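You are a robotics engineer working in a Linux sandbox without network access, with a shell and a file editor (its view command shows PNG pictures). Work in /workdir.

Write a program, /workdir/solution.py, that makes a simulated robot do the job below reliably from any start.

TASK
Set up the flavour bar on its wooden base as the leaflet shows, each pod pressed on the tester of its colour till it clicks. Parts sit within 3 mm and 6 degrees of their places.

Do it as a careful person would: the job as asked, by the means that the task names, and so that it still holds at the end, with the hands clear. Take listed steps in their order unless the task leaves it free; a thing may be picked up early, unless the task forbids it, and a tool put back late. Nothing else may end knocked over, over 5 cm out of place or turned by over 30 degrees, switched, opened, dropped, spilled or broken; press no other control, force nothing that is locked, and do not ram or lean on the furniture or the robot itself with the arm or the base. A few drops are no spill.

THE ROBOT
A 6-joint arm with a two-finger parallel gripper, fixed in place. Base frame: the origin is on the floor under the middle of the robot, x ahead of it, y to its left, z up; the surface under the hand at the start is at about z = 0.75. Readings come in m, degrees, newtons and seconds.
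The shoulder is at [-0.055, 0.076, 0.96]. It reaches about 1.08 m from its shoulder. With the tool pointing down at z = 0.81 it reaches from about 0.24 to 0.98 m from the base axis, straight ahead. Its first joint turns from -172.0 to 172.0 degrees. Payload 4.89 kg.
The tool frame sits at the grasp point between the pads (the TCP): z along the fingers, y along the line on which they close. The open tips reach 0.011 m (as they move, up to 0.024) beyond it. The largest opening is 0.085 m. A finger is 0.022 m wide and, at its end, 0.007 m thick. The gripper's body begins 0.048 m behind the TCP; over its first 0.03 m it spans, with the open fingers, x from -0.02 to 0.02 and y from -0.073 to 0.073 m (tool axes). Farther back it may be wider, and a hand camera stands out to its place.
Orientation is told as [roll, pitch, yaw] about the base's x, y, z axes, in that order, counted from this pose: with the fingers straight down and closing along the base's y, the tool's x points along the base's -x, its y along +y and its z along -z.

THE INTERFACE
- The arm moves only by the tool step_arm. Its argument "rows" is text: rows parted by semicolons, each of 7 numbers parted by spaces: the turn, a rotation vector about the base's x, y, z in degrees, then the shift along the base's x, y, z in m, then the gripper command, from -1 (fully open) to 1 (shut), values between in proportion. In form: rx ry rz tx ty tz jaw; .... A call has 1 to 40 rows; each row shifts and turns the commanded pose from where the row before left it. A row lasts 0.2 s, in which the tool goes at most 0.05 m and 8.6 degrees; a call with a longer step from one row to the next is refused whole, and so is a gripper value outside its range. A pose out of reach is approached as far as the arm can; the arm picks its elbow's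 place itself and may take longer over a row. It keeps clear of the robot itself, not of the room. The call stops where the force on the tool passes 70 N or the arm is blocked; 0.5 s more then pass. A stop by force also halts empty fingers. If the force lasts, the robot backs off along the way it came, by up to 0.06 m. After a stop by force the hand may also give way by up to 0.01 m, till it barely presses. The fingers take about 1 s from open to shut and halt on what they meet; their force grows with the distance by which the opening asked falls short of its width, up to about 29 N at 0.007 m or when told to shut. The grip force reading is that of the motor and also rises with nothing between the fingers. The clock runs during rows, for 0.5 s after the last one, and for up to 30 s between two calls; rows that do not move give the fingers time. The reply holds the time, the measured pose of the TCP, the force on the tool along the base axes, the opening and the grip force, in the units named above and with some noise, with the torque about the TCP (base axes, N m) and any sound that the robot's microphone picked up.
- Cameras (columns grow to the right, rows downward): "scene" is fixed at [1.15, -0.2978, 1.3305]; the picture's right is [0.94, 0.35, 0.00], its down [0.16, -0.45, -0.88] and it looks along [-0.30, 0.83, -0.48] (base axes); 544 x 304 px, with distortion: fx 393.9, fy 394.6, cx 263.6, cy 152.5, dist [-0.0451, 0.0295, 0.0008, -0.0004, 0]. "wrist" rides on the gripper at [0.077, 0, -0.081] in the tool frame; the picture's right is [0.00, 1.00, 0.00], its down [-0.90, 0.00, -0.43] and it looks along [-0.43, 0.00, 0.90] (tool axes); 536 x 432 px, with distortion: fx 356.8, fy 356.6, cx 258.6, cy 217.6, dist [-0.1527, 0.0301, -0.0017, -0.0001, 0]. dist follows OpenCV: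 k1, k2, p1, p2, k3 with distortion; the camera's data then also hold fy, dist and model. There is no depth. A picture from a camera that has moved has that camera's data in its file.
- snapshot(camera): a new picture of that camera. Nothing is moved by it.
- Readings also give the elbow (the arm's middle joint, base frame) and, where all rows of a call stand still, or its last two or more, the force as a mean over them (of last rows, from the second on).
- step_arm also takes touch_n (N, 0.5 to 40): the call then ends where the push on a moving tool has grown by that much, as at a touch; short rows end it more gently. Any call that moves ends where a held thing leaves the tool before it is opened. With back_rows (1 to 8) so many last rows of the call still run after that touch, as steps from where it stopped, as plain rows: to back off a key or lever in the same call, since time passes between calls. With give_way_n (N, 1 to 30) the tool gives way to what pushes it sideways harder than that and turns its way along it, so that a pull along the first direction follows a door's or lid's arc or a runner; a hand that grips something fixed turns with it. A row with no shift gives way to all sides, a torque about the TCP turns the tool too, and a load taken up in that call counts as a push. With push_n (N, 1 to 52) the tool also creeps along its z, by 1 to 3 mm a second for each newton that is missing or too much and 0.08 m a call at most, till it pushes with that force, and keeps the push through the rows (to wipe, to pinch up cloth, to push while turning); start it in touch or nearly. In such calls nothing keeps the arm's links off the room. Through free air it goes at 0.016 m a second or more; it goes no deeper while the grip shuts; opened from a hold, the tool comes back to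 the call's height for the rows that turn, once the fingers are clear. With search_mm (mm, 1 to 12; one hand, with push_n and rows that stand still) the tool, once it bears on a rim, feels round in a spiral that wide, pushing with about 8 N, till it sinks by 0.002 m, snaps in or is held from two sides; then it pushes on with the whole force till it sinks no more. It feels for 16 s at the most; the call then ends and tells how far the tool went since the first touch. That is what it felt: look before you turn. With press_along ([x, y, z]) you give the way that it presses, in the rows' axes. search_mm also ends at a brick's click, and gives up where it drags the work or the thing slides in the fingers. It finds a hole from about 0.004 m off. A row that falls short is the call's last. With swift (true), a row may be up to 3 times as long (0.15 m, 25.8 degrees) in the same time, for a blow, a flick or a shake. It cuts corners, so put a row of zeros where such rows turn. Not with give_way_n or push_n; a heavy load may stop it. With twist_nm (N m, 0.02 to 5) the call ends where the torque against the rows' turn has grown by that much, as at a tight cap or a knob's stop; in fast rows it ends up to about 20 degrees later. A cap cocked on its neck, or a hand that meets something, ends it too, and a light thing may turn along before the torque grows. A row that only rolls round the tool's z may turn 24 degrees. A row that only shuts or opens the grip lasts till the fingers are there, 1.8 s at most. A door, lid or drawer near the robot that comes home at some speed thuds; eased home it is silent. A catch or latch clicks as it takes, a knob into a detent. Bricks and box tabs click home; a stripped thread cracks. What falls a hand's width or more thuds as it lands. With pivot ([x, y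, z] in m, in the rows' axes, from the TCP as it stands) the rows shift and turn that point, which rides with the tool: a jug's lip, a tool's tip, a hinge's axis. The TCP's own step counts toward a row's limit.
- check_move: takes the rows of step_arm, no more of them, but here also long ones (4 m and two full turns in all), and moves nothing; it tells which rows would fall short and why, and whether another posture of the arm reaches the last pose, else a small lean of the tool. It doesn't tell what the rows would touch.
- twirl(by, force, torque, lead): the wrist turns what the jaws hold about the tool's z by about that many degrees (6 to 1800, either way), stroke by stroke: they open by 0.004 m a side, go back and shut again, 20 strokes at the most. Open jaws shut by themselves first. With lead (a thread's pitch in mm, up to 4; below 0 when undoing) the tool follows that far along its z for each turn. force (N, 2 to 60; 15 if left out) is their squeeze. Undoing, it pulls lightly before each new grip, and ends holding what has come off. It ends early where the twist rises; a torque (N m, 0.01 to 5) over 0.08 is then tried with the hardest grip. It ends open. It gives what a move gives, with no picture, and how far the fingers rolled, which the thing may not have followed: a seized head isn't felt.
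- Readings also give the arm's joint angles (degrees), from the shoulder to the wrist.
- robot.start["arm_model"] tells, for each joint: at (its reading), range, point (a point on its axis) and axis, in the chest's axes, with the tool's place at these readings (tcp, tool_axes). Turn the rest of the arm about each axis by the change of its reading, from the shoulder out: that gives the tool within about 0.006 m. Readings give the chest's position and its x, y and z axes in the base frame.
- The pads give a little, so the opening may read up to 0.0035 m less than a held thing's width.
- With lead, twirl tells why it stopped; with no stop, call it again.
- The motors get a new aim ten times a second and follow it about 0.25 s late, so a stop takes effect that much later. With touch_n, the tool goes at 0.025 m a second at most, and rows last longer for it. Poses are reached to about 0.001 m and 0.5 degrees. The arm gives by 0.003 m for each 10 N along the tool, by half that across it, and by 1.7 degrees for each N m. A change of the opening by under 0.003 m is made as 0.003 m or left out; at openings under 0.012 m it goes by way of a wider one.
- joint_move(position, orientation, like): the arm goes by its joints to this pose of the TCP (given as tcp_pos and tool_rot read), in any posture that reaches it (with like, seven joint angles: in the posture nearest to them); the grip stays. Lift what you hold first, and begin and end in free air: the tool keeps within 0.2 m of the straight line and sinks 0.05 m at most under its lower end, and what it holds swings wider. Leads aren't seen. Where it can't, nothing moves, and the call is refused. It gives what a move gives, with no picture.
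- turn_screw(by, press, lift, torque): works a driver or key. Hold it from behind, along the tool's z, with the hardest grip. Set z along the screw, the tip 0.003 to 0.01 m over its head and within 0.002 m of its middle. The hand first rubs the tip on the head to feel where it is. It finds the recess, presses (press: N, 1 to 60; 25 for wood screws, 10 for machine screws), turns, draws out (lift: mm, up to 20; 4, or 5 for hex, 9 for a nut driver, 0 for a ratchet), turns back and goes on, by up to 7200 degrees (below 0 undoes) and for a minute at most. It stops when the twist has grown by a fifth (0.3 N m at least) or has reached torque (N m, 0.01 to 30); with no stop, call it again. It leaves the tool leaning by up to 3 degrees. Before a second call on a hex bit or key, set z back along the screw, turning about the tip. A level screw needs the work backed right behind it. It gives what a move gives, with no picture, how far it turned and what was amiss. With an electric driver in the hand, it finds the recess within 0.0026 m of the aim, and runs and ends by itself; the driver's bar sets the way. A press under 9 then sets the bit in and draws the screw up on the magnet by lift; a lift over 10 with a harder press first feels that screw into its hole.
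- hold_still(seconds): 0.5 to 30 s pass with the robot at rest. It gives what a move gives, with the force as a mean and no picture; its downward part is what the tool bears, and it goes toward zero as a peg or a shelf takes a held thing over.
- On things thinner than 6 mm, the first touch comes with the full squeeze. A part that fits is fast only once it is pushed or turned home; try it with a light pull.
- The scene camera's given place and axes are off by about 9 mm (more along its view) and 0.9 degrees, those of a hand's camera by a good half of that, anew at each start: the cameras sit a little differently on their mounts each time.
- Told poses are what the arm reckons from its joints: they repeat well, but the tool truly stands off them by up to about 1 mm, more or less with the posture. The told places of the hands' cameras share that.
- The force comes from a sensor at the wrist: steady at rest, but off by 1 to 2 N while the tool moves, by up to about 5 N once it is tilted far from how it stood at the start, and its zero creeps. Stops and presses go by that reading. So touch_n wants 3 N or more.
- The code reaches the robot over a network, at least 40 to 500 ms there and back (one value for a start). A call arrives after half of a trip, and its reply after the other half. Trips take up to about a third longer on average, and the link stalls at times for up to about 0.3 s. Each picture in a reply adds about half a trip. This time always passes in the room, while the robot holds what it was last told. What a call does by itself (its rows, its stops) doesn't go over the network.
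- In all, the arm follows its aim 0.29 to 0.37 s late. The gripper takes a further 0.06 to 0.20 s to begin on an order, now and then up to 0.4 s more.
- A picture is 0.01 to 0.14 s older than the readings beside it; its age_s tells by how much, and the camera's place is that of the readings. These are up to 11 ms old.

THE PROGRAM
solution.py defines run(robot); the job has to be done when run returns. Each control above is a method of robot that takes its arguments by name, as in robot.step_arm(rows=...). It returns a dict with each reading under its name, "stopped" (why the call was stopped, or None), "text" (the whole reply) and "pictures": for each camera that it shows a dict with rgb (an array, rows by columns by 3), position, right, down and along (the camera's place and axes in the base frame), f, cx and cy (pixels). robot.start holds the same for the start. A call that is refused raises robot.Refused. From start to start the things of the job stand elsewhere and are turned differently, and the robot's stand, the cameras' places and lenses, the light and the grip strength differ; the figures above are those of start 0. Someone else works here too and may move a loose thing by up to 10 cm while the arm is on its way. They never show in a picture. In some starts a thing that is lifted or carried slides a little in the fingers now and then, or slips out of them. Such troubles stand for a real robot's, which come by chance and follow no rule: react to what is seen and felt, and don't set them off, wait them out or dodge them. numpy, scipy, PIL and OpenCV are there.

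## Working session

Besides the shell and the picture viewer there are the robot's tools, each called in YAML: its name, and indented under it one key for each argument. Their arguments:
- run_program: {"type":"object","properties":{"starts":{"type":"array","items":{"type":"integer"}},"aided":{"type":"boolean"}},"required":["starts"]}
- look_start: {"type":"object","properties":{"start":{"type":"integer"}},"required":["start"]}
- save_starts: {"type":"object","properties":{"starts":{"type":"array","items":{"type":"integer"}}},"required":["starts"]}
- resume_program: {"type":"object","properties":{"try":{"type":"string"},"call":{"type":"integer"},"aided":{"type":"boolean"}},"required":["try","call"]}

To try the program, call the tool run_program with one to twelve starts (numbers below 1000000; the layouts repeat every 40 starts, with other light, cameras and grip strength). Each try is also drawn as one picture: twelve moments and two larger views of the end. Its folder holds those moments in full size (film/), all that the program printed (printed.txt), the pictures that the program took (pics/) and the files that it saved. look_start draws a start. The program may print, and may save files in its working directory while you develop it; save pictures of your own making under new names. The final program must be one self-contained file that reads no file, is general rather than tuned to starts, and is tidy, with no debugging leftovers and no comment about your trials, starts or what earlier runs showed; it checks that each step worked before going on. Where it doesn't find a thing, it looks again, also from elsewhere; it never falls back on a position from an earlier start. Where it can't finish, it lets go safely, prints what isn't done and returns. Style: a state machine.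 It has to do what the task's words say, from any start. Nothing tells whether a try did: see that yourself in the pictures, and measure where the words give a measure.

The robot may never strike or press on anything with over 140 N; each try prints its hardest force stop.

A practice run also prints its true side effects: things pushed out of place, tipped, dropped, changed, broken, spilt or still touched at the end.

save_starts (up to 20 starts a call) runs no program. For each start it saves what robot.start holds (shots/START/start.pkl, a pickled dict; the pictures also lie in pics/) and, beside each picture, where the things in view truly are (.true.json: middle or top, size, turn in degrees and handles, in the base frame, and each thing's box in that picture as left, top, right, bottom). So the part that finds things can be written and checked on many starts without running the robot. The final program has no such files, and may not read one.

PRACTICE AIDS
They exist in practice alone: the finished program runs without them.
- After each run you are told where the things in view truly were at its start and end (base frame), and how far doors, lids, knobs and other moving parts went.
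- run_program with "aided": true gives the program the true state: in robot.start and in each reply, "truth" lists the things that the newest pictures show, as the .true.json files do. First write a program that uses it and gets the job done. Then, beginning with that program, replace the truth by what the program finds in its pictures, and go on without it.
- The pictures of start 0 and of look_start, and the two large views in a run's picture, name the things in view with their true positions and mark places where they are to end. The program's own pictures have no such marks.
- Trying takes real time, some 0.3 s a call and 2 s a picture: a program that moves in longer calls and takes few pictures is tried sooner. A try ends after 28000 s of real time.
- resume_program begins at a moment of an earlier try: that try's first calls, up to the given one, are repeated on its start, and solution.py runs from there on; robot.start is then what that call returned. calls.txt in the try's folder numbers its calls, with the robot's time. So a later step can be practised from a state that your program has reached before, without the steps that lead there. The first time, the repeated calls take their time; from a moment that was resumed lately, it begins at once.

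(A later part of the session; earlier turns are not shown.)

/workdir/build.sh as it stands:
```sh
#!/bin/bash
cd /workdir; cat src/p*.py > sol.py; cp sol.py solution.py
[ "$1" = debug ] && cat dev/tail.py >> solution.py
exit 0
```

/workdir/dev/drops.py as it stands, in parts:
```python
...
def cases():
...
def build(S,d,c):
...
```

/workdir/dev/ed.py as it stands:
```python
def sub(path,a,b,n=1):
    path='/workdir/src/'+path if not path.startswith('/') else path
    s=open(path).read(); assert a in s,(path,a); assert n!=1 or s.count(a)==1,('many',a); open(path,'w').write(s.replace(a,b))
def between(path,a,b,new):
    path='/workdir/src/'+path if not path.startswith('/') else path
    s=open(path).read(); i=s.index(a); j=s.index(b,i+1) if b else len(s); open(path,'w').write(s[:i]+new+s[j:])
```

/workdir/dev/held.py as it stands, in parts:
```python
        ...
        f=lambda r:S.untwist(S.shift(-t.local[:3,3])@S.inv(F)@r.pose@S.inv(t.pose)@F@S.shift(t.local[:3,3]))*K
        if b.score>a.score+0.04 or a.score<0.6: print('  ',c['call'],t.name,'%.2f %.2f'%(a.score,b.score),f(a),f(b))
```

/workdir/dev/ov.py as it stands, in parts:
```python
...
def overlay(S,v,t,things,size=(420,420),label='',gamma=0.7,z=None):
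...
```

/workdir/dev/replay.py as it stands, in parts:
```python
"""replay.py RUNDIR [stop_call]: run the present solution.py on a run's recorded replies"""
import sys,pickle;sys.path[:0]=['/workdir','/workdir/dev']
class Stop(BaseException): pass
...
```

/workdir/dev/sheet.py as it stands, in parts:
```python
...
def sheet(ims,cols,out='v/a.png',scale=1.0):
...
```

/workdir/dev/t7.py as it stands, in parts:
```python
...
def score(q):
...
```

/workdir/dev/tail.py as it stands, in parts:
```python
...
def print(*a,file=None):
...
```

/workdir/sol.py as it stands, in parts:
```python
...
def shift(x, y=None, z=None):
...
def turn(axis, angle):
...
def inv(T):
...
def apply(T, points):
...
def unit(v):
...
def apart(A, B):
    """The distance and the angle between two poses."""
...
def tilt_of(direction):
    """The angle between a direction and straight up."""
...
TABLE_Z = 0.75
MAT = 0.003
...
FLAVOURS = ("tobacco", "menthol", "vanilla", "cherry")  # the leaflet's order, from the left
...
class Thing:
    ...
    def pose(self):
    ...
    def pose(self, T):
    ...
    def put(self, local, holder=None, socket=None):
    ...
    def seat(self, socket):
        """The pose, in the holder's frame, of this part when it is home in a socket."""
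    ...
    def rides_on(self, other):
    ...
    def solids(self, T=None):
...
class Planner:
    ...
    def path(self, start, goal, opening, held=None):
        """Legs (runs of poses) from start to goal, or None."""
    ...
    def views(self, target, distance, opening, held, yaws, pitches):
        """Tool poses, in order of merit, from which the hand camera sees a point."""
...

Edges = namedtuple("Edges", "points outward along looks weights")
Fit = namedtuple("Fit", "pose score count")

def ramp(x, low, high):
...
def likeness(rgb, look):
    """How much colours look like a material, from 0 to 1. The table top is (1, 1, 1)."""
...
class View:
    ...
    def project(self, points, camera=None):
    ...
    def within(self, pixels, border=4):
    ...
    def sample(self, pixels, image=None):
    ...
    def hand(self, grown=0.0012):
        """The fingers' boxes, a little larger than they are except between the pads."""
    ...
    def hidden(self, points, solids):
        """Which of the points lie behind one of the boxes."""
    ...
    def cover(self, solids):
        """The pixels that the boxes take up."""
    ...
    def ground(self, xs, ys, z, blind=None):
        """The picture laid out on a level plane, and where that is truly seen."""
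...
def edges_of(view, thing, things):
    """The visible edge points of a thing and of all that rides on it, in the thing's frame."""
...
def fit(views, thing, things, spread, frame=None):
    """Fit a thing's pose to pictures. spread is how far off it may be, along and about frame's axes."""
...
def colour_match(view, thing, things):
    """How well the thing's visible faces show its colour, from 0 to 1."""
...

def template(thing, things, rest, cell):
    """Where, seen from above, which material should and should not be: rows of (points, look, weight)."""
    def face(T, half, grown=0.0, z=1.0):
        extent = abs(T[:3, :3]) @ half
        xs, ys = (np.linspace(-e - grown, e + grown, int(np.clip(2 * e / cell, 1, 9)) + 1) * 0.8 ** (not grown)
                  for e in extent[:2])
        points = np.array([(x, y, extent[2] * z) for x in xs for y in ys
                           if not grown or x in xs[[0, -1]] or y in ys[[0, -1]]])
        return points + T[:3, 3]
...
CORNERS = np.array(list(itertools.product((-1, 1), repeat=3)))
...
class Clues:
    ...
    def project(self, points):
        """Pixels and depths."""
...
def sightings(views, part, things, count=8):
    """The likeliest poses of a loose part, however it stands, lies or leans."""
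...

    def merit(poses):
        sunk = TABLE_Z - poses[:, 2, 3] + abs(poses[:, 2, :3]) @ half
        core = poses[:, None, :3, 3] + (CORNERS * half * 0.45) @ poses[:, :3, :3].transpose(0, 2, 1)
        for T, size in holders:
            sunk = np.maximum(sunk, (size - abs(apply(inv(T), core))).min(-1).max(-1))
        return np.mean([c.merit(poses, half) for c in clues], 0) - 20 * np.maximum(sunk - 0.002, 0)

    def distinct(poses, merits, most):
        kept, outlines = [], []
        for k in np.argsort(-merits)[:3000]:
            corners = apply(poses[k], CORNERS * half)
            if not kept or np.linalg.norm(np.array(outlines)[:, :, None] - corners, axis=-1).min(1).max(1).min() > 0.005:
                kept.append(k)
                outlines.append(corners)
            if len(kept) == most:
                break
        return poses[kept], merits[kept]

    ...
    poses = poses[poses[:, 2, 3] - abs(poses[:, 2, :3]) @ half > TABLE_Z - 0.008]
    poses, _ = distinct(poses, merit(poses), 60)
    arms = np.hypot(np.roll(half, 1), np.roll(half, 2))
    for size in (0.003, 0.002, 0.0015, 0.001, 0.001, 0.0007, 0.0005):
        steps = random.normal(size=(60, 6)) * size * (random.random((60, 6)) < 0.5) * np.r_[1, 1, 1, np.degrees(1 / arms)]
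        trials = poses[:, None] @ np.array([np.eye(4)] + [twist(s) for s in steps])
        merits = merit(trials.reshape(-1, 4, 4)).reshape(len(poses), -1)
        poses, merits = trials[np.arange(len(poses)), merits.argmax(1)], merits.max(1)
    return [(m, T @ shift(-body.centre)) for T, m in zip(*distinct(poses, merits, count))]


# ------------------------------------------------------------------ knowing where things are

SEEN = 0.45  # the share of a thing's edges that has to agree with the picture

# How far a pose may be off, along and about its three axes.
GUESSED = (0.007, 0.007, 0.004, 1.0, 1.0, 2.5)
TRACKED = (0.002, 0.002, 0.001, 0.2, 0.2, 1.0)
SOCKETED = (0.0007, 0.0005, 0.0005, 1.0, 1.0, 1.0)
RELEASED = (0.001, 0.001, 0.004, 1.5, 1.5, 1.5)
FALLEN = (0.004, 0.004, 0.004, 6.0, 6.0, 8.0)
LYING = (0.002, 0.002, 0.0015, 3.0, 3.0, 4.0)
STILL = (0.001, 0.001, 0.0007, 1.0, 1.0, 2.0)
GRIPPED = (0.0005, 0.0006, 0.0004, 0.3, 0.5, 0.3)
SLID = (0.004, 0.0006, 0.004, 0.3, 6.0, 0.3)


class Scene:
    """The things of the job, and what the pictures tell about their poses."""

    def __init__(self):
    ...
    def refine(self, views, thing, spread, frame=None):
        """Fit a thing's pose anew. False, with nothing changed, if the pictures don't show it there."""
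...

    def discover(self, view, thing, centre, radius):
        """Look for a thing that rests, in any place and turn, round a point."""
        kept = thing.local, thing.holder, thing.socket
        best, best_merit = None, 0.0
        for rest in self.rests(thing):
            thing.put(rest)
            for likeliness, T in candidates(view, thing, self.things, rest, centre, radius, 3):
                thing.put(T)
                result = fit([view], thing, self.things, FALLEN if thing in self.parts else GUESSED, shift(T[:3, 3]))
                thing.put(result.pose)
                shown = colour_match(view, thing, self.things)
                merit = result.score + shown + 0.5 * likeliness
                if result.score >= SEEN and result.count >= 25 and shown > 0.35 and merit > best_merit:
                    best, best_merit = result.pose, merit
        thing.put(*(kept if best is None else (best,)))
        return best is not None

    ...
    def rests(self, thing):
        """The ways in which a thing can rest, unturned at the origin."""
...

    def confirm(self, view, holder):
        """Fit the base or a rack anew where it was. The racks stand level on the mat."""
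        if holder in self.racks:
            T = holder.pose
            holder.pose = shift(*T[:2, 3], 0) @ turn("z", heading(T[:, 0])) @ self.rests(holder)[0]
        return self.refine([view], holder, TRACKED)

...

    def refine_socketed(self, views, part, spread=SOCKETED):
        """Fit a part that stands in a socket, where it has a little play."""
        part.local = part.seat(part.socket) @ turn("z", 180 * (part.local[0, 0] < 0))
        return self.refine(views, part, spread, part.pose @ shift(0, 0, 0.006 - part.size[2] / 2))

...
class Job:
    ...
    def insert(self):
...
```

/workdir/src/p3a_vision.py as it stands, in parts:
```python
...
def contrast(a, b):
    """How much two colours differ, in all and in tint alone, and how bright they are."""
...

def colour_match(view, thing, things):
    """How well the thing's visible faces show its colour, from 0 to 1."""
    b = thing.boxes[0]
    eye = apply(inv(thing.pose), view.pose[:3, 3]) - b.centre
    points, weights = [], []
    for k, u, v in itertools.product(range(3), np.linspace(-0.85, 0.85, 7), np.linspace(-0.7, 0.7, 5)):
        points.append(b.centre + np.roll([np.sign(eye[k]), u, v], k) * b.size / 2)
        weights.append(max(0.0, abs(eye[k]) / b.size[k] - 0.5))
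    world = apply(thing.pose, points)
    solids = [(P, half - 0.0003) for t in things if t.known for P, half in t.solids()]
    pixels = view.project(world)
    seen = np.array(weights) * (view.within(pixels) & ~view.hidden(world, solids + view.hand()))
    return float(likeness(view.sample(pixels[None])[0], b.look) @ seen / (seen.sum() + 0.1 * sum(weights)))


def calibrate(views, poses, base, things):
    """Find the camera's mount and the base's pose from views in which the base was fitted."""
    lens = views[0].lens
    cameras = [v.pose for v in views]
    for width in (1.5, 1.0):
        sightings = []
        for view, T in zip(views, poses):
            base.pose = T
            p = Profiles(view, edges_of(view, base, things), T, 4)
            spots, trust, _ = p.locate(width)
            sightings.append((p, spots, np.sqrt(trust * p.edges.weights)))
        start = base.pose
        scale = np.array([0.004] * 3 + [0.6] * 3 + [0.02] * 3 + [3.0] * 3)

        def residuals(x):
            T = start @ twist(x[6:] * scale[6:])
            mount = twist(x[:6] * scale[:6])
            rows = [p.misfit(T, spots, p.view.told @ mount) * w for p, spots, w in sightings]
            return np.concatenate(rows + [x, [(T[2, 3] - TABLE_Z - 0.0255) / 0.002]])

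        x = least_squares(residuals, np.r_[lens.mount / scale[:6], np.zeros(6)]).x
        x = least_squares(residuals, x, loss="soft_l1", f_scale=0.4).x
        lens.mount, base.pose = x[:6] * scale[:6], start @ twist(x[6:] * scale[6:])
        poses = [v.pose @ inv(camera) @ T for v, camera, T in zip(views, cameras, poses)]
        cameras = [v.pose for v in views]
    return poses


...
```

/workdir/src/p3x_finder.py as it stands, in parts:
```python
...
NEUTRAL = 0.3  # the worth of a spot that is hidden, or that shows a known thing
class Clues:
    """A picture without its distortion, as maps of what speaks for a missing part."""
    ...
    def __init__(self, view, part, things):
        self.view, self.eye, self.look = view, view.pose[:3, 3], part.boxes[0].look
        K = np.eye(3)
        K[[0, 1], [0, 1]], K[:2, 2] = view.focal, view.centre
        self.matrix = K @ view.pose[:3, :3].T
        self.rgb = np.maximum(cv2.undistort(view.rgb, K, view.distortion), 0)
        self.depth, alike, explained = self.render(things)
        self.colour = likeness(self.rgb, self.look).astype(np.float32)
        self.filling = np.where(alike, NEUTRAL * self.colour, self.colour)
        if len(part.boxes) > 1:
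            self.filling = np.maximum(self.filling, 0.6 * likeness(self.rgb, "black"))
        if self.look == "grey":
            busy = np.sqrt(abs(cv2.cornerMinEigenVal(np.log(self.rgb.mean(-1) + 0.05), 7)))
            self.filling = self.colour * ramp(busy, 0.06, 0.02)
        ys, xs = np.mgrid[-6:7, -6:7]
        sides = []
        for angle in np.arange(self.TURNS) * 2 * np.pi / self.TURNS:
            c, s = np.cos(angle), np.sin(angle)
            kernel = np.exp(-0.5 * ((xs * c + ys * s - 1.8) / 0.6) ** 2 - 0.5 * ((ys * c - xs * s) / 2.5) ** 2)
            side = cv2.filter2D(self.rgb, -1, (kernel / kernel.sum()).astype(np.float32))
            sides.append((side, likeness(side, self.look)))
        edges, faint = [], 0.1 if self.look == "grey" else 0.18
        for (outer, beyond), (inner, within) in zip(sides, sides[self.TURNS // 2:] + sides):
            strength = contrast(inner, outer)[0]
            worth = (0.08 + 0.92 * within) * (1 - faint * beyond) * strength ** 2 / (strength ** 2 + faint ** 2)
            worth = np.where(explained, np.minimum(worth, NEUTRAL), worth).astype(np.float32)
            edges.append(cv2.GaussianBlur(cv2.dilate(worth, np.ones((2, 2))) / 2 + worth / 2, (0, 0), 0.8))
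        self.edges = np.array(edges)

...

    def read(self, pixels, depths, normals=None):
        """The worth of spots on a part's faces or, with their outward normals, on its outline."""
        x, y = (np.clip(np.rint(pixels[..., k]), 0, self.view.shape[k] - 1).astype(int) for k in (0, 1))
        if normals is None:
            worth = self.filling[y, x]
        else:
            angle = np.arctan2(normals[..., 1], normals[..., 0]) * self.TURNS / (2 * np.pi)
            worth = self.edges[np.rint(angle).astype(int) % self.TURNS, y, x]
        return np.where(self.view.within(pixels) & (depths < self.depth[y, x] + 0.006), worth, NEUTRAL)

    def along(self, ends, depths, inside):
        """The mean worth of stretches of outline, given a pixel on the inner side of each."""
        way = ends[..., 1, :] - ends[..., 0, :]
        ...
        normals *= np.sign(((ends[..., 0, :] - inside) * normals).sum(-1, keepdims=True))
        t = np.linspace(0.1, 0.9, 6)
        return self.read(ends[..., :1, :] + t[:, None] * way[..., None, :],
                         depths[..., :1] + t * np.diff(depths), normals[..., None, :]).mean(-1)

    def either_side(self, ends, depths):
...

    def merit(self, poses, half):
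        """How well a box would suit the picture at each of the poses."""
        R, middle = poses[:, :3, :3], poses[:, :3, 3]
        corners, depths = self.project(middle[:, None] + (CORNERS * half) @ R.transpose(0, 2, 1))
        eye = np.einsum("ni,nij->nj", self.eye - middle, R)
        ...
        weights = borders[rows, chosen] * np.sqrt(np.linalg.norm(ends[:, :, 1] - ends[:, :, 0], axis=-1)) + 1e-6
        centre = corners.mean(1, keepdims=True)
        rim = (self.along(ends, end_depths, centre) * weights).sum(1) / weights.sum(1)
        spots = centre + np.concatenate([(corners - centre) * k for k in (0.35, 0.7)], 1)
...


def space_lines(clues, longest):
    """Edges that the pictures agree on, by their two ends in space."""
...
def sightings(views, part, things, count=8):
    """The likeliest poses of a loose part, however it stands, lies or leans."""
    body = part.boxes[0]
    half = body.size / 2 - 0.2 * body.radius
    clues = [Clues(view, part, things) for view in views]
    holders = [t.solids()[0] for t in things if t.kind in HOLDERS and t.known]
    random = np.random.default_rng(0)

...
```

```bash
cd /workdir && export OMP_NUM_THREADS=1 && python3 - <<'EOF'
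import sys; sys.path.insert(0,'/workdir/dev')
from ed import *
F='p3x_finder.py'
between(F,'''    def merit(poses):
        sunk''','''    def distinct(''','''    def merit(poses):
        corners = poses[:, None, :3, 3] + np.r_[CORNERS * half, [(0, 0, 0)]] @ poses[:, :3, :3].transpose(0, 2, 1)
        gap = corners[..., 2].min(1) - TABLE_Z - MAT / 2
        for T, size in holders:
            gap = np.minimum(gap, (abs(apply(inv(T), corners)) - size).max(-1).min(-1))
        return np.mean([c.merit(poses, half) for c in clues], 0) - 0.15 * ramp(abs(gap), 0.003, 0.014)

''')
sub(F,'''    return [(m, T @ shift(-body.centre)) for T, m in zip(*distinct(poses, merits, count))]
''','''    return [(m, T @ shift(-body.centre)) for T, m in zip(*distinct(poses, merits, count))]


def right_way_up(view, part, things):
    """Above zero if the part's print or groove shows where it should, below if at the other end."""
    if part.kind not in MARKS:
        return 0.0
    face, height = MARKS[part.kind]
    eye = apply(inv(part.pose), view.pose[:3, 3])
    points = np.zeros((2, 31, 3))
    points[..., face] = np.sign(eye[face]) * part.size[face] / 2
    points[..., 1 - face] = np.linspace(-0.33, 0.33, 31) * part.size[1 - face]
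    points[..., 2] = [[height], [-height]]
    world = apply(part.pose, points)
    pixels = view.project(world)
    others = [s for t in things if t.known and t is not part for s in t.solids()]
    seen = view.within(pixels).all(0) & ~view.hidden(world.reshape(-1, 3), others + view.hand()).reshape(2, -1).any(0)
    if seen.mean() < 0.6:
        return 0.0
    marked, plain = np.log(np.maximum(view.sample(pixels)[:, seen], 0) + 0.1).std(1).mean(-1)
    return float((marked - plain) * ramp(abs(unit(eye)[face]), 0.2, 0.5))
''')
sub('p3a_vision.py','''
Edges = namedtuple''','''MARKS = {"plate": (1, 0.009), "tester": (1, 0.006), "post": (0, 0.058), "header": (1, -0.0235)}  # face, height

Edges = namedtuple''')
# holders only from here on
between('p3a_vision.py','def template(',None,'''def template(holder, things, rest):
    """Where, seen from above, which material should and should not be: rows of (points, look, weight)."""
    top = holder.boxes[0]
    grid = np.array(list(itertools.product(np.linspace(-1, 1, 10), np.linspace(-1, 1, 10), [0])))
    border = grid[abs(grid).max(1) == 1]
    rows = [(grid * 0.4 * top.size + top.centre * (1, 1, 0), top.look, 1.0),
            (border * (top.size / 2 + 0.012) + top.centre * (1, 1, 0), top.look, -0.7)]
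    riders = [t for t in things if t is not holder and t.known and t.rides_on(holder)]
    coloured = [t for t in riders if t.boxes[0].look in FLAVOURS + ("flavour",)]
    for t in coloured:
        points = [(x * t.size[0], 0, z * t.size[2]) for x in (-0.3, 0, 0.3) for z in (0, 0.2, 0.4)]
        rows.append((apply(inv(holder.pose) @ t.pose, points), t.boxes[0].look, 1.5 / max(len(coloured), 3)))
    empty = [s for s in holder.sockets if s.z == 0 and s not in [t.socket for t in riders]]
    for s in empty:
        rows.append(([(s.x + x * s.mouth[0], s.y, 0) for x in (-0.3, 0, 0.3)], "hole", 1.2 / max(len(empty), 6)))
    return [(apply(rest, points), look, weight) for points, look, weight in rows]


def candidates(view, holder, things, rest, centre, radius, count=3):
    """The likeliest poses of the base or a rack near a point; rest is its pose at the origin, unturned."""
    cell = 0.003
    rows = template(holder, things, rest)
    pad = int(max(np.linalg.norm(p[:, :2], axis=1).max() for p, _, _ in rows) / cell) + 2
    n = 2 * int(radius / cell) + 1
    ticks = (np.arange(n + 2 * pad) - pad - n // 2) * cell
    blind = view.cover(view.hand() + [s for t in things if t.known and not t.rides_on(holder) for s in t.solids()])
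    planes, maps = {}, {}

    def layer(look, level):
        if level not in planes:
            planes[level] = view.ground(centre[0] + ticks, centre[1] + ticks, level * 0.004, blind)
        if (look, level) not in maps:
            rgb, seen = planes[level]
            if look == "hole":
                light = rgb.mean(-1)
                value = ramp(light / (cv2.morphologyEx(light, cv2.MORPH_CLOSE, np.ones((9, 9))) + 0.02), 0.85, 0.5)
            else:
                value = likeness(rgb, look)
            maps[look, level] = cv2.GaussianBlur(np.where(seen, value, 0.25).astype(np.float32), (0, 0), 0.8)
        return maps[look, level]

    best, best_yaw = np.full((n, n), -9.0, np.float32), np.zeros((n, n))
    for yaw in range(0, 360, 4):
        total = np.zeros((n, n), np.float32)
        for points, look, weight in rows:
            for x, y, z in apply(turn("z", yaw), points):
                i, j = pad + int(round(y / cell)), pad + int(round(x / cell))
                total += np.float32(weight / len(points)) * layer(look, int(round(z / 0.004)))[i:i + n, j:j + n]
        best_yaw[total > best] = yaw
        best = np.maximum(best, total)
    found = []
    for _ in range(count):
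        i, j = np.unravel_index(best.argmax(), best.shape)
        T = shift(centre[0] + ticks[pad + j], centre[1] + ticks[pad + i], 0) @ turn("z", best_yaw[i, j]) @ rest
        found.append((float(best[i, j]), T))
        cv2.circle(best, (int(j), int(i)), int(0.02 / cell), -9.0, -1)
    return found


def bare_spot(view, things, centre):
    """The point of plain table top near a point that has most room round it, and that room."""
    cell = 0.002
    ticks = np.arange(-100, 101) * cell
    blind = view.cover(view.hand(0.004) + [s for t in things if t.known for s in t.solids()])
    rgb, seen = view.ground(centre[0] + ticks, centre[1] + ticks, TABLE_Z, blind)
    rgb = cv2.GaussianBlur(np.maximum(rgb, 0), (0, 0), 0.8)
    relief = cv2.morphologyEx(np.log(rgb.mean(-1) + 0.05), cv2.MORPH_GRADIENT, np.ones((3, 3)))
    plain = np.pad(seen & (likeness(rgb, "white") > 0.2) & (relief < 0.09), 1)
    room = cv2.distanceTransform(plain.astype(np.uint8), cv2.DIST_L2, 5)[1:-1, 1:-1] * cell
    i, j = np.unravel_index((np.minimum(room, 0.1) - 0.1 * np.hypot(ticks, ticks[:, None])).argmax(), room.shape)
    return np.array([centre[0] + ticks[j], centre[1] + ticks[i], TABLE_Z]), float(room[i, j])


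''')
F='p4_scene.py'
between(F,'    def discover(','    def confirm(','''    def discover(self, view, holder, centre, radius):
        """Look for the base or a rack, in any place and turn, round a point."""
        best, best_merit = holder.local, 0.0
        holder.put(self.rest(holder))
        for likeliness, T in candidates(view, holder, self.things, holder.pose, centre, radius):
            holder.put(T)
            result = fit([view], holder, self.things, GUESSED)
            holder.put(result.pose)
            shown = colour_match(view, holder, self.things)
            merit = result.score + shown + 0.5 * likeliness
            if result.score >= SEEN and result.count >= 25 and shown > 0.35 and merit > best_merit:
                best, best_merit = result.pose, merit
        holder.put(best)
        return best_merit > 0

    def free_sockets(self, kind, holders):
        return [(holder, socket) for holder in holders if holder.known for socket in holder.sockets
                if socket.kind == kind and socket not in [t.socket for t in self.riders(holder)]]

    def seek(self, views, part, shunned=()):
        """Look for a part in the free sockets of its kind and anywhere else, but not at the shunned poses."""
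        options = []
        holders = [t for t in self.things if t.known and t.root is not self.hand]
        for holder, socket in self.free_sockets(part.kind, holders):
            part.put(part.seat(socket), holder, socket)
            if max(colour_match(view, part, self.things) for view in views) > 0.35:
                result = fit(views, part, self.things, RELEASED, self.foot(part))
                options.append((result.score + 0.05, inv(holder.pose) @ result.pose, holder, socket))
        part.put(None)
        for merit, T in sightings(views, part, self.things):
            if merit > 0.47 and not any(apart(T, S)[0] < 0.006 for S in shunned):
                part.put(T)
                options.append((min(self.turn_right(views, part), merit + 0.2), part.pose, None, None))
        score, *place = max(options, key=lambda option: option[0], default=(0.0,))
        part.put(*(place if score >= SEEN else (None,)))
        return part.known

    def rest(self, holder):
        """The pose of the base or a rack on the mat, unturned at the origin."""
        return shift(0, 0, TABLE_Z + MAT + holder.boxes[0].size[2])

''')
sub(F,'self.rests(holder)[0]','self.rest(holder)')
between(F,'    def refine_socketed(',None,'''    def foot(self, part):
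        return part.pose @ shift(0, 0, 0.006 - part.size[2] / 2)

    def refine_socketed(self, views, part, spread=SOCKETED):
        """Fit a part that stands in a socket, where it has a little play."""
        part.local = part.seat(part.socket) @ turn("z", 180 * (part.local[0, 0] < 0))
        return self.refine(views, part, spread, self.foot(part))

    def turn_right(self, views, part):
        """Fit a loose part, and tell apart its like sides and its two ends. Gives the fit's score."""
        start, middle = part.pose, shift(part.boxes[0].centre)
        quarter = {"plate": "y", "pod": "x", "post": "z"}.get(part.kind)
        results = []
        for side, end in itertools.product((0, 90) if quarter else (0,), (0, 180)):
            part.pose = start @ middle @ turn(quarter or "z", side) @ turn("y", end) @ inv(middle)
            result = fit(views, part, self.things, LYING, shift(start[:3, 3]))
            part.pose = result.pose
            marks = sum(right_way_up(view, part, self.things) for view in views)
            results.append((result.score + np.clip(marks, -0.2, 0.2) + 0.02 * result.pose[2, 2], result))
        best = max(results, key=lambda r: r[0])[1]
        part.pose = best.pose
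        return best.score

    def refine_held(self, view, part, suspect=False):
        """Fit the part in the fingers, in case it has slid."""
        firm, slid = (fit([view], part, self.things, spread, view.tool) for spread in (GRIPPED, SLID))
        best = slid if slid.score > firm.score + (0.04 if suspect else 0.1) else firm
        if best.score < SEEN:
            best = fit([view], part, self.things, SLIPPING, view.tool)
            best = best._replace(score=best.score - 0.2)
        if best.score >= SEEN:
            part.pose = best.pose
        return best.score >= SEEN


''')
sub(F,'FALLEN = (0.004, 0.004, 0.004, 6.0, 6.0, 8.0)\n','')
sub(F,'SLID = (0.004, 0.0006, 0.004, 0.3, 6.0, 0.3)\n','SLID = (0.004, 0.0006, 0.004, 0.3, 6.0, 0.3)\nSLIPPING = (0.008, 0.0006, 0.008, 0.3, 14.0, 0.3)\n')
EOF
./build.sh; cat > dev/seektest.py <<'EOF'
from drops import *
import sol as S,time,os
C=cases(); sel=[int(a) for a in sys.argv[1:]] or range(len(C)); ims=[]
for n in sel:
    d,c=C[n]; views,t,things=build(S,d,c); tr=np.array(c['truth']['centre']); t0=time.time()
    sc=S.Scene(); sc.things=things; sc.hand=things[0]; sc.hand.put(views[2].tool)
    ok=sc.seek(views[:3],t); dt=time.time()-t0; s='%d %s %.0fs %s'%(n,c['name'],dt,ok)
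    if ok:
        s+=' e%.0f %s'%(np.linalg.norm(t.pose[:3,3]-tr)*1e3,'SOCK' if t.socket else '')
        if not t.socket:
            q=sc.turn_right(views[3:],t); s+=' -> %.2f e%.0f tilt %.0f/%d marks %.2f'%(q,np.linalg.norm(t.pose[:3,3]-tr)*1e3,S.tilt_of(t.pose[:3,2]),c['truth']['tilt'],sum(S.right_way_up(v,t,things) for v in views[3:]))
        im=overlay(S,views[3],t,things,(220,220),'%d'%n); ims.append(im)
        v=views[3]; e=S.edges_of(v,t,things)
    print(s,flush=True)
sheet(ims,8)
EOF
cd dev; (python3 seektest.py $(seq 0 15) > /tmp/a.txt &  python3 seektest.py $(seq 16 31) > /tmp/b.txt; wait); cat /tmp/a.txt /tmp/b.txt
```

```text
0 cherry plate 6s True e1  -> 0.87 e0 tilt 91/91 marks 0.72
1 vanilla plate 6s True e1  -> 0.91 e1 tilt 88/88 marks 0.66
2 cherry tester 5s True e0  -> 0.89 e1 tilt 1/0 marks 0.10
3 vanilla tester 5s True e0  -> 0.84 e0 tilt 89/90 marks 0.08
4 menthol pod 7s True e3  -> 0.76 e1 tilt 0/0 marks 0.00
5 vanilla pod 6s True e1  -> 0.37 e4 tilt 110/71 marks 0.00
6 post 5s True e119  -> 0.53 e119 tilt 91/0 marks 0.07
7 post 5s True e105  -> 0.61 e106 tilt 89/1 marks 0.07
8 header 5s True e210  -> 0.70 e212 tilt 94/3 marks -0.00
9 tobacco plate 5s True e1  -> 0.89 e1 tilt 90/90 marks 0.56
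10 menthol plate 6s True e1  -> 0.72 e1 tilt 1/1 marks 0.45
11 tobacco tester 5s True e1  -> 0.82 e1 tilt 180/0 marks 0.00
12 vanilla tester 5s True e1  -> 0.91 e0 tilt 0/0 marks 0.33
13 vanilla pod 6s True e1  -> 0.83 e1 tilt 2/1 marks 0.00
14 post 6s True e1  -> 0.91 e1 tilt 90/90 marks 0.08
15 post 6s True e1 SOCK
16 header 5s True e170  -> 0.61 e170 tilt 86/88 marks 0.00
17 menthol plate 6s True e2  -> 0.90 e2 tilt 92/92 marks 0.56
18 vanilla plate 6s True e2  -> 0.90 e2 tilt 90/90 marks 0.78
19 vanilla tester 4s True e2  -> 0.94 e2 tilt 0/0 marks 0.28
20 menthol tester 5s True e2  -> 0.70 e1 tilt 90/90 marks 0.54
21 post 6s True e21  -> 0.70 e21 tilt 179/0 marks 0.00
22 post 6s True e4  -> 0.78 e2 tilt 0/0 marks 0.62
23 vanilla plate 5s True e0  -> 0.92 e1 tilt 0/0 marks 0.20
24 cherry plate 6s True e1  -> 0.83 e1 tilt 0/1 marks 0.17
25 tobacco tester 5s True e1  -> 0.88 e0 tilt 1/0 marks 0.09
26 menthol tester 5s True e0  -> 0.82 e2 tilt 1/0 marks 0.67
27 menthol pod 6s True e1  -> 0.83 e1 tilt 1/0 marks 0.00
28 vanilla pod 6s True e1  -> 0.98 e1 tilt 152/152 marks 0.00
29 post 6s True e1  -> 0.88 e1 tilt 0/0 marks 0.56
30 post 6s True e1  -> 0.86 e1 tilt 90/90 marks 1.29
31 header 5s True e1  -> 0.91 e1 tilt 89/90 marks 0.90
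```

```bash
cd /workdir/dev && export OMP_NUM_THREADS=1 && sed -i "s/im=overlay(S,views\[3\],t,things,(220,220),'%d'%n); ims.append(im)/ims+=[overlay(S,views[k],t,things,(280,280),'%d'%n) for k in (1,3,4)]/; s/sheet(ims,8)/sheet(ims,6)/" seektest.py && python3 seektest.py 5 6 7 8 16 21 >/dev/null
```

```text
(no output)
```

View /workdir/v/a.png

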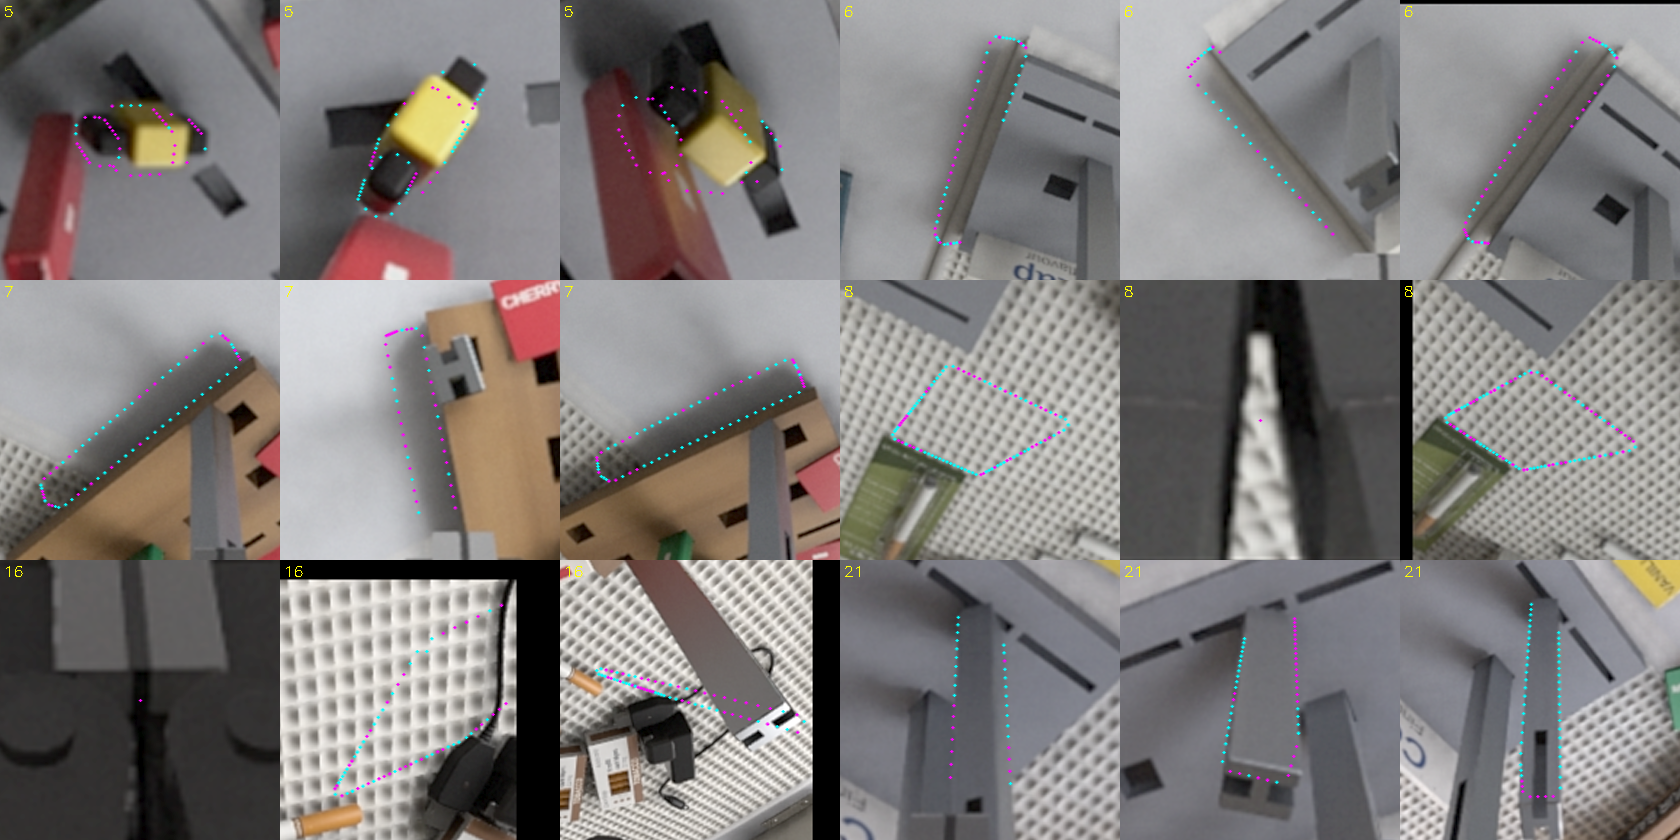

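```bash
cd /workdir && export OMP_NUM_THREADS=1 && python3 - <<'EOF'
import sys; sys.path.insert(0,'/workdir/dev')
from ed import *
F='p3x_finder.py'
sub(F,'''            strength = contrast(inner, outer)[0]
''','''            strength = contrast(inner, outer)[0]
            strength = np.maximum(1.3 * strength - cv2.GaussianBlur(strength, (0, 0), 4), 0)  # not shade or weave
''')
sub(F,'''            gap = np.minimum(gap, (abs(apply(inv(T), corners)) - size).max(-1).min(-1))''','''            local = apply(inv(T), corners)
            local[..., :2] = abs(local[..., :2])
            gap = np.minimum(gap, (local - size).max(-1).min(-1))''')
between('p3a_vision.py','def colour_match(','def calibrate(','''def colour_match(view, thing, things):
    """How well the thing's visible faces show their colours, from 0 to 1."""
    solids = [(P, half - 0.0003) for t in things if t.known for P, half in t.solids()] + view.hand()
    shown = seen = whole = 0.0
    for b in thing.boxes:
        eye = apply(inv(thing.pose), view.pose[:3, 3]) - b.centre
        points, weights = [], []
        for k, u, v in itertools.product(range(3), np.linspace(-0.85, 0.85, 7), np.linspace(-0.7, 0.7, 5)):
            points.append(b.centre + np.roll([np.sign(eye[k]), u, v], k) * b.size / 2)
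            weights.append(b.size.prod() * max(0.0, abs(eye[k]) / b.size[k] - 0.5))
        world = apply(thing.pose, points)
        pixels = view.project(world)
        visible = np.array(weights) * (view.within(pixels) & ~view.hidden(world, solids))
        shown += likeness(view.sample(pixels[None])[0], b.look) @ visible
        seen, whole = seen + visible.sum(), whole + sum(weights)
    return float(shown / (seen + 0.1 * whole))


''')
sub('p3a_vision.py','''    shown = seen = whole = 0.0
    for b in thing.boxes:''','''    shown = seen = whole = 0.0
    for b in thing.boxes if thing.socket is None else thing.boxes[:1]:''')
F='p4_scene.py'
between(F,'    def seek(','    def rest(','''    def seek(self, views, part, shunned=()):
        """Look for a part in the free sockets of its kind and anywhere else, but not at the shunned poses."""
        options = []
        holders = [t for t in self.things if t.known and t.root is not self.hand]
        for holder, socket in self.free_sockets(part.kind, holders):
            part.put(part.seat(socket), holder, socket)
            if max(colour_match(view, part, self.things) for view in views) > 0.35:
                result = fit(views, part, self.things, RELEASED, self.foot(part))
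                part.pose = result.pose
                if result.score >= SEEN:
                    options.append((self.evidence(views, part, result) + result.score, part.local, holder, socket))
        part.put(None)
        for merit, T in sightings(views, part, self.things):
            if merit > 0.45 and not any(apart(T, S)[0] < 0.006 for S in shunned):
                part.put(T)
                result = self.turn_right(views, part)
                if result.score >= SEEN:
                    options.append((self.evidence(views, part, result) + merit, part.pose, None, None))
        part.put(*max(options, key=lambda option: option[0], default=(0.0, None))[1:])
        return part.known

    def evidence(self, views, part, result):
        """How much speaks for a fitted part: its edges, its colours and its marks."""
        marks = sum(right_way_up(view, part, self.things) for view in views)
        colours = np.mean([colour_match(view, part, self.things) for view in views])
        return result.score + 0.5 * colours + np.clip(marks, -0.2, 0.2)

''')
between(F,'    def turn_right(','    def refine_held(','''    def turn_right(self, views, part):
        """Fit a loose part, and tell apart its like sides and its two ends."""
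        start, middle = part.pose, shift(part.boxes[0].centre)
        quarter = {"plate": "y", "pod": "x", "post": "z"}.get(part.kind)
        results = []
        for side, end in itertools.product((0, 90) if quarter else (0,), (0, 180)):
            part.pose = start @ middle @ turn(quarter or "z", side) @ turn("y", end) @ inv(middle)
            result = fit(views, part, self.things, LYING, shift(start[:3, 3]))
            part.pose = result.pose
            upright = 0.0 if part.kind == "pod" else 0.05 * result.pose[2, 2]
            results.append((self.evidence(views, part, result) + upright, result))
        best = max(results, key=lambda r: r[0])[1]
        part.pose = best.pose
        return best

''')
sub('/workdir/dev/seektest.py','q=sc.turn_right(views[3:],t);','q=sc.turn_right(views[3:],t).score;')
EOF
./build.sh; cd dev; (python3 seektest.py $(seq 0 15) > /tmp/a.txt &  python3 seektest.py $(seq 16 31) > /tmp/b.txt; wait); cat /tmp/a.txt /tmp/b.txt | awk '{printf "%s | ", $0} NR%2==0 {print ""}'
```

```text
0 cherry plate 7s True e1  -> 0.87 e0 tilt 91/91 marks 0.72 | 1 vanilla plate 6s True e1  -> 0.92 e1 tilt 87/88 marks 0.66 | 
2 cherry tester 5s True e0  -> 0.89 e1 tilt 1/0 marks 0.10 | 3 vanilla tester 5s True e1  -> 0.84 e0 tilt 90/90 marks 0.08 | 
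4 menthol pod 7s True e3  -> 0.74 e1 tilt 1/0 marks 0.00 | 5 vanilla pod 7s True e0  -> 0.26 e3 tilt 74/71 marks 0.00 | 
6 post 6s True e2  -> 0.79 e1 tilt 0/0 marks 0.30 | 7 post 6s True e105  -> 0.65 e105 tilt 89/1 marks 0.15 | 
8 header 5s True e1  -> 0.74 e0 tilt 3/3 marks 0.71 | 9 tobacco plate 5s True e1  -> 0.89 e1 tilt 90/90 marks 0.56 | 
10 menthol plate 5s True e1  -> 0.72 e1 tilt 1/1 marks 0.46 | 11 tobacco tester 5s True e1  -> 0.74 e1 tilt 0/0 marks 0.00 | 
12 vanilla tester 5s True e1  -> 0.90 e0 tilt 0/0 marks 0.33 | 13 vanilla pod 7s True e1  -> 0.83 e1 tilt 1/1 marks 0.00 | 
14 post 6s True e1  -> 0.88 e1 tilt 89/90 marks 0.08 | 15 post 3s True e1 SOCK | 
16 header 5s True e4  -> 0.76 e2 tilt 87/88 marks 0.55 | 17 menthol plate 6s True e2  -> 0.90 e2 tilt 92/92 marks 0.56 | 
18 vanilla plate 6s True e2  -> 0.90 e2 tilt 90/90 marks 0.78 | 19 vanilla tester 5s True e2  -> 0.94 e2 tilt 0/0 marks 0.28 | 
20 menthol tester 5s True e2  -> 0.69 e1 tilt 90/90 marks 0.53 | 21 post 4s True e2  -> 0.81 e3 tilt 0/0 marks 0.64 | 
22 post 6s True e4  -> 0.81 e2 tilt 0/0 marks 0.63 | 23 vanilla plate 5s True e0  -> 0.92 e1 tilt 0/0 marks 0.20 | 
24 cherry plate 6s True e1  -> 0.83 e1 tilt 0/1 marks 0.17 | 25 tobacco tester 5s True e1  -> 0.88 e0 tilt 1/0 marks 0.09 | 
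26 menthol tester 5s True e0  -> 0.82 e2 tilt 1/0 marks 0.67 | 27 menthol pod 6s True e1  -> 0.84 e1 tilt 0/0 marks 0.00 | 
28 vanilla pod 7s True e247 SOCK | 29 post 7s True e3  -> 0.88 e1 tilt 0/0 marks 0.56 | 
30 post 6s True e1  -> 0.86 e1 tilt 90/90 marks 1.29 | 31 header 5s True e1  -> 0.90 e1 tilt 89/90 marks 0.92 | 
```

```bash
cd /workdir && export OMP_NUM_THREADS=1 && python3 - <<'EOF'
import sys; sys.path.insert(0,'/workdir/dev')
from ed import *
between('p3a_vision.py','    shown = seen = whole = 0.0','def calibrate(','''    shown, seen = Counter(), Counter()
    for b in thing.boxes:
        eye = apply(inv(thing.pose), view.pose[:3, 3]) - b.centre
        points, weights = [], []
        for k, u, v in itertools.product(range(3), np.linspace(-0.85, 0.85, 7), np.linspace(-0.7, 0.7, 5)):
            points.append(b.centre + np.roll([np.sign(eye[k]), u, v], k) * b.size / 2)
            weights.append(b.size.prod() * max(0.0, abs(eye[k]) / b.size[k] - 0.5))
        world = apply(thing.pose, points)
        pixels = view.project(world)
        visible = np.array(weights) * (view.within(pixels) & ~view.hidden(world, solids))
        shown[b.look] += likeness(view.sample(pixels[None])[0], b.look) @ visible
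        seen[b.look] += visible.sum() + 0.1 * sum(weights)
    own, *others = (float(shown[look] / seen[look]) for look in seen)
    return own * min([1.0] + [0.4 + match for match in others])


''')
sub('p4_scene.py','self.evidence(views, part, result) + result.score, part.local','self.evidence(views, part, result) + 0.8 * result.score, part.local')
EOF
./build.sh; cd dev; python3 seektest.py 5 28 4 27
```

```text
5 vanilla pod 7s True e0  -> 0.26 e3 tilt 74/71 marks 0.00
28 vanilla pod 6s False
4 menthol pod 7s True e3  -> 0.74 e1 tilt 1/0 marks 0.00
27 menthol pod 6s True e1  -> 0.84 e1 tilt 0/0 marks 0.00
```

View /workdir/v/a.png

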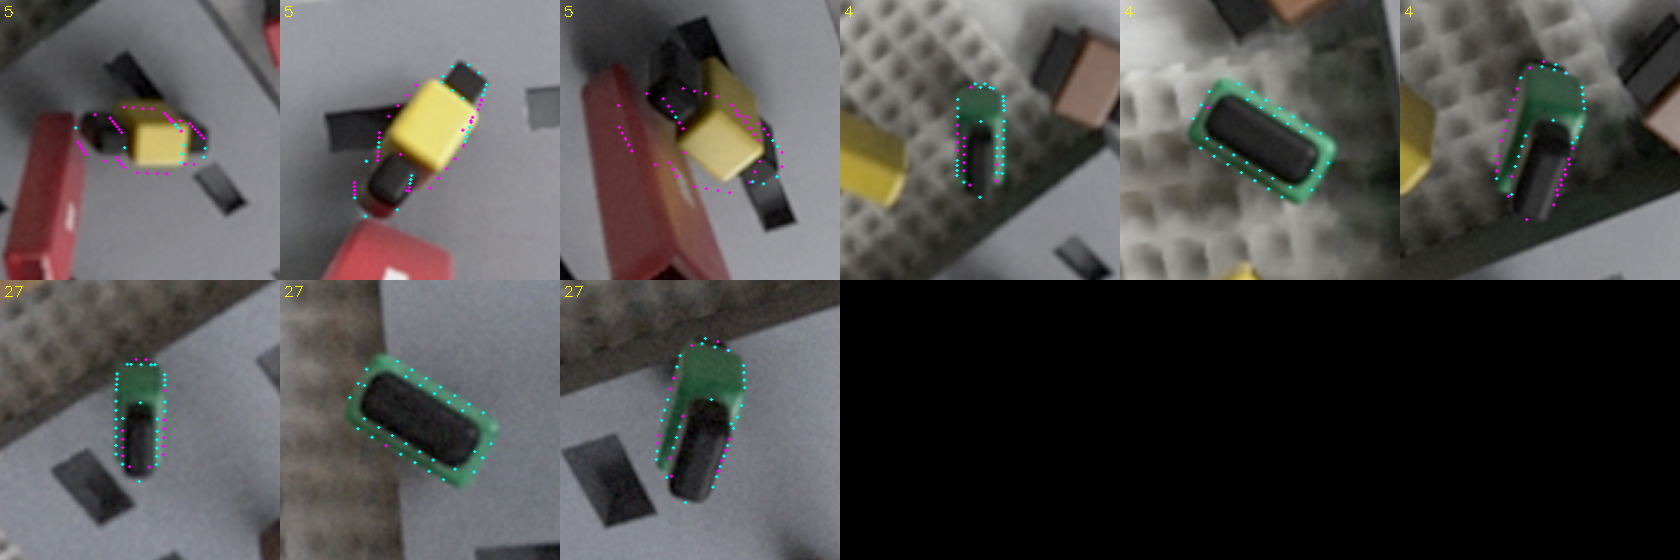

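```bash
cd /workdir && export OMP_NUM_THREADS=1 && python3 - <<'EOF'
import sys; sys.path.insert(0,'/workdir/dev')
from ed import *
F='p3x_finder.py'
sub(F,'''        self.filling = np.where(alike, NEUTRAL * self.colour, self.colour)
        if len(part.boxes) > 1:
            self.filling = np.maximum(self.filling, 0.6 * likeness(self.rgb, "black"))
        if self.look == "grey":
            busy = np.sqrt(abs(cv2.cornerMinEigenVal(np.log(self.rgb.mean(-1) + 0.05), 7)))
            self.filling = self.colour * ramp(busy, 0.06, 0.02)
''','''        self.fillings = np.array([likeness(self.rgb, b.look) for b in part.boxes])
        if self.look == "grey":
            busy = np.sqrt(abs(cv2.cornerMinEigenVal(np.log(self.rgb.mean(-1) + 0.05), 7)))
            self.fillings *= ramp(busy, 0.06, 0.02)
        else:
            self.fillings[0][alike] *= NEUTRAL
''')
sub(F,'''        self.view, self.eye, self.look = view, view.pose[:3, 3], part.boxes[0].look
''','''        self.view, self.eye, self.look = view, view.pose[:3, 3], part.boxes[0].look
        self.centres = np.array([b.centre - part.boxes[0].centre for b in part.boxes])
        self.halves = np.array([b.size / 2 - 0.2 * b.radius for b in part.boxes])
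''')
between(F,'    def read(','    def along(','''    def read(self, maps, layers, pixels, depths):
        x, y = (np.clip(np.rint(pixels[..., k]), 0, self.view.shape[k] - 1).astype(int) for k in (0, 1))
        return np.where(self.view.within(pixels) & (depths < self.depth[y, x] + 0.006), maps[layers, y, x], NEUTRAL)

''')
sub(F,'''        t = np.linspace(0.1, 0.9, 6)
        return self.read(ends[..., :1, :] + t[:, None] * way[..., None, :],
                         depths[..., :1] + t * np.diff(depths), normals[..., None, :]).mean(-1)
''','''        turns = np.rint(np.arctan2(normals[..., 1:], normals[..., :1]) * self.TURNS / (2 * np.pi)).astype(int)
        t = np.linspace(0.1, 0.9, 6)
        return self.read(self.edges, turns % self.TURNS, ends[..., :1, :] + t[:, None] * way[..., None, :],
                         depths[..., :1] + t * np.diff(depths)).mean(-1)
''')
sub(F,'''    def merit(self, poses, half):
        """How well a box would suit the picture at each of the poses."""
        R, middle = poses[:, :3, :3], poses[:, :3, 3]
''','''    def merit(self, poses):
        """How well the part would suit the picture with its main box at each of the poses."""
        R, middle, half = poses[:, :3, :3], poses[:, :3, 3], self.halves[0]
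''')
between(F,'''        centre = corners.mean(1, keepdims=True)
        rim''','def space_lines','''        rim = (self.along(ends, end_depths, corners.mean(1, keepdims=True)) * weights).sum(1) / weights.sum(1)
        spots = np.concatenate([CORNERS * half * 0.3] + [c + CORNERS * h * 0.7 for c, h in zip(self.centres, self.halves)])
        pixels, depths = self.project(middle[:, None] + spots @ R.transpose(0, 2, 1))
        rays, fronts = (spots - eye[:, None]).transpose(2, 0, 1) + 1e-12, []
        for centre, size in zip(self.centres, self.halves):
            a, b = ((centre + k * size - eye).T[..., None] / rays for k in (-1, 1))
            enter = np.minimum(a, b).max(0)
            fronts.append(np.where(enter < np.maximum(a, b).min(0), enter, 9.0))
        filled = self.read(self.fillings, np.argmin(fronts, 0), pixels, depths * np.min(fronts, 0)).mean(1)
        share = 0.3 if len(fronts) == 1 else 0.55
        return (1 - share) * rim + share * filled


''')
sub(F,'''    body = part.boxes[0]
    half = body.size / 2 - 0.2 * body.radius
    clues = [Clues(view, part, things) for view in views]
''','''    clues = [Clues(view, part, things) for view in views]
    half = clues[0].halves[0]
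''')
sub(F,'c.merit(poses, half)','c.merit(poses)')
sub(F,'shift(-body.centre)','shift(-part.boxes[0].centre)')
EOF
./build.sh; cd dev; (python3 seektest.py $(seq 0 15) > /tmp/a.txt &  python3 seektest.py $(seq 16 31) > /tmp/b.txt; wait); cat /tmp/a.txt /tmp/b.txt | awk '{printf "%s | ", $0} NR%2==0 {print ""}' | sed 's/True//g; s/marks/m/g'
```

```text
0 cherry plate 7s  e1  -> 0.87 e0 tilt 91/91 m 0.72 | 1 vanilla plate 6s  e1  -> 0.92 e1 tilt 87/88 m 0.66 | 
2 cherry tester 5s  e0  -> 0.89 e1 tilt 1/0 m 0.10 | 3 vanilla tester 5s  e1  -> 0.84 e0 tilt 90/90 m 0.08 | 
4 menthol pod 9s  e1  -> 0.76 e1 tilt 0/0 m 0.00 | 5 vanilla pod 9s  e0  -> 0.31 e4 tilt 109/71 m 0.00 | 
6 post 6s  e1  -> 0.79 e1 tilt 0/0 m 0.30 | 7 post 6s  e0  -> 0.82 e0 tilt 1/1 m 0.12 | 
8 header 5s  e1  -> 0.74 e0 tilt 3/3 m 0.71 | 9 tobacco plate 5s  e1  -> 0.89 e1 tilt 90/90 m 0.56 | 
10 menthol plate 6s  e1  -> 0.72 e1 tilt 1/1 m 0.46 | 11 tobacco tester 5s  e1  -> 0.74 e1 tilt 0/0 m 0.00 | 
12 vanilla tester 6s  e1  -> 0.90 e0 tilt 0/0 m 0.33 | 13 vanilla pod 8s  e1  -> 0.85 e1 tilt 2/1 m 0.00 | 
14 post 6s  e1  -> 0.90 e1 tilt 90/90 m 0.09 | 15 post 4s  e1 SOCK | 
16 header 5s  e14  -> 0.53 e14 tilt 109/88 m 0.28 | 17 menthol plate 6s  e2  -> 0.90 e2 tilt 92/92 m 0.56 | 
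18 vanilla plate 6s  e2  -> 0.90 e2 tilt 90/90 m 0.78 | 19 vanilla tester 5s  e2  -> 0.94 e2 tilt 0/0 m 0.28 | 
20 menthol tester 5s  e2  -> 0.71 e1 tilt 90/90 m 0.53 | 21 post 5s  e2  -> 0.81 e2 tilt 0/0 m 0.63 | 
22 post 6s  e4  -> 0.78 e2 tilt 0/0 m 0.62 | 23 vanilla plate 6s  e0  -> 0.91 e1 tilt 0/0 m 0.20 | 
24 cherry plate 6s  e1  -> 0.83 e1 tilt 0/1 m 0.17 | 25 tobacco tester 5s  e1  -> 0.88 e0 tilt 1/0 m 0.09 | 
26 menthol tester 5s  e0  -> 0.82 e2 tilt 1/0 m 0.67 | 27 menthol pod 9s  e1  -> 0.84 e1 tilt 1/0 m 0.00 | 
28 vanilla pod 9s  e1  -> 0.98 e1 tilt 152/152 m 0.00 | 29 post 6s  e3  -> 0.88 e1 tilt 0/0 m 0.56 | 
30 post 6s  e0  -> 0.86 e1 tilt 90/90 m 1.29 | 31 header 5s  e1  -> 0.90 e1 tilt 89/90 m 0.92 | 
```

```bash
cd /workdir/dev && export OMP_NUM_THREADS=1 && cat > t1.py <<'EOF'
from drops import *
import sol as S
d,c=cases()[5]; views,t,things=build(S,d,c); print(c['truth']); ims=[]
sc=S.Scene(); sc.things=things; sc.hand=things[0]
for m,T in S.sightings(views[:3],t,things):
    t.put(T); ims.append(overlay(S,views[4],t,things,(220,220),'%.2f'%m)); r=sc.turn_right(views[:3],t); print('%.2f'%m,T[2,:3].round(2),'%.2f %.2f'%(r.score,sc.evidence(views[:3],t,r)),r.pose[2,:3].round(2))
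for v in views: 
    px=v.project(np.array(c['truth']['centre'])); z=3; M=np.array([[z,0,110-z*px[0]],[0,z,110-z*px[1]]]); ims.append(cv2.warpAffine(v.raw,M,(220,220)))
sheet(ims,8)
EOF
python3 t1.py
```

```text
{'name': 'vanilla pod', 'centre': [0.583, 0.46, 0.787], 'size': [0.024, 0.013, 0.035], 'yaw': 32.0, 'tilt': 71, 'foot_top_z': [0.768, 0.805]}
0.80 [-0.93  0.24  0.29] 0.82 1.23 [-0.93  0.21  0.31]
0.74 [ 0.94 -0.34  0.07] 0.67 1.08 [ 0.95 -0.27  0.17]
0.72 [ 0.82  0.19 -0.54] 0.77 1.17 [-0.87  0.19  0.46]
0.72 [ 0.93  0.12 -0.34] 0.84 1.25 [-0.93  0.18  0.33]
0.70 [ 0.96 -0.1  -0.28] 0.63 1.03 [-0.95  0.    0.32]
0.69 [0.8  0.07 0.6 ] 0.60 0.98 [-0.78  0.04 -0.62]
0.65 [ 0.93 -0.33  0.15] 0.37 0.69 [0.93 0.15 0.34]
```

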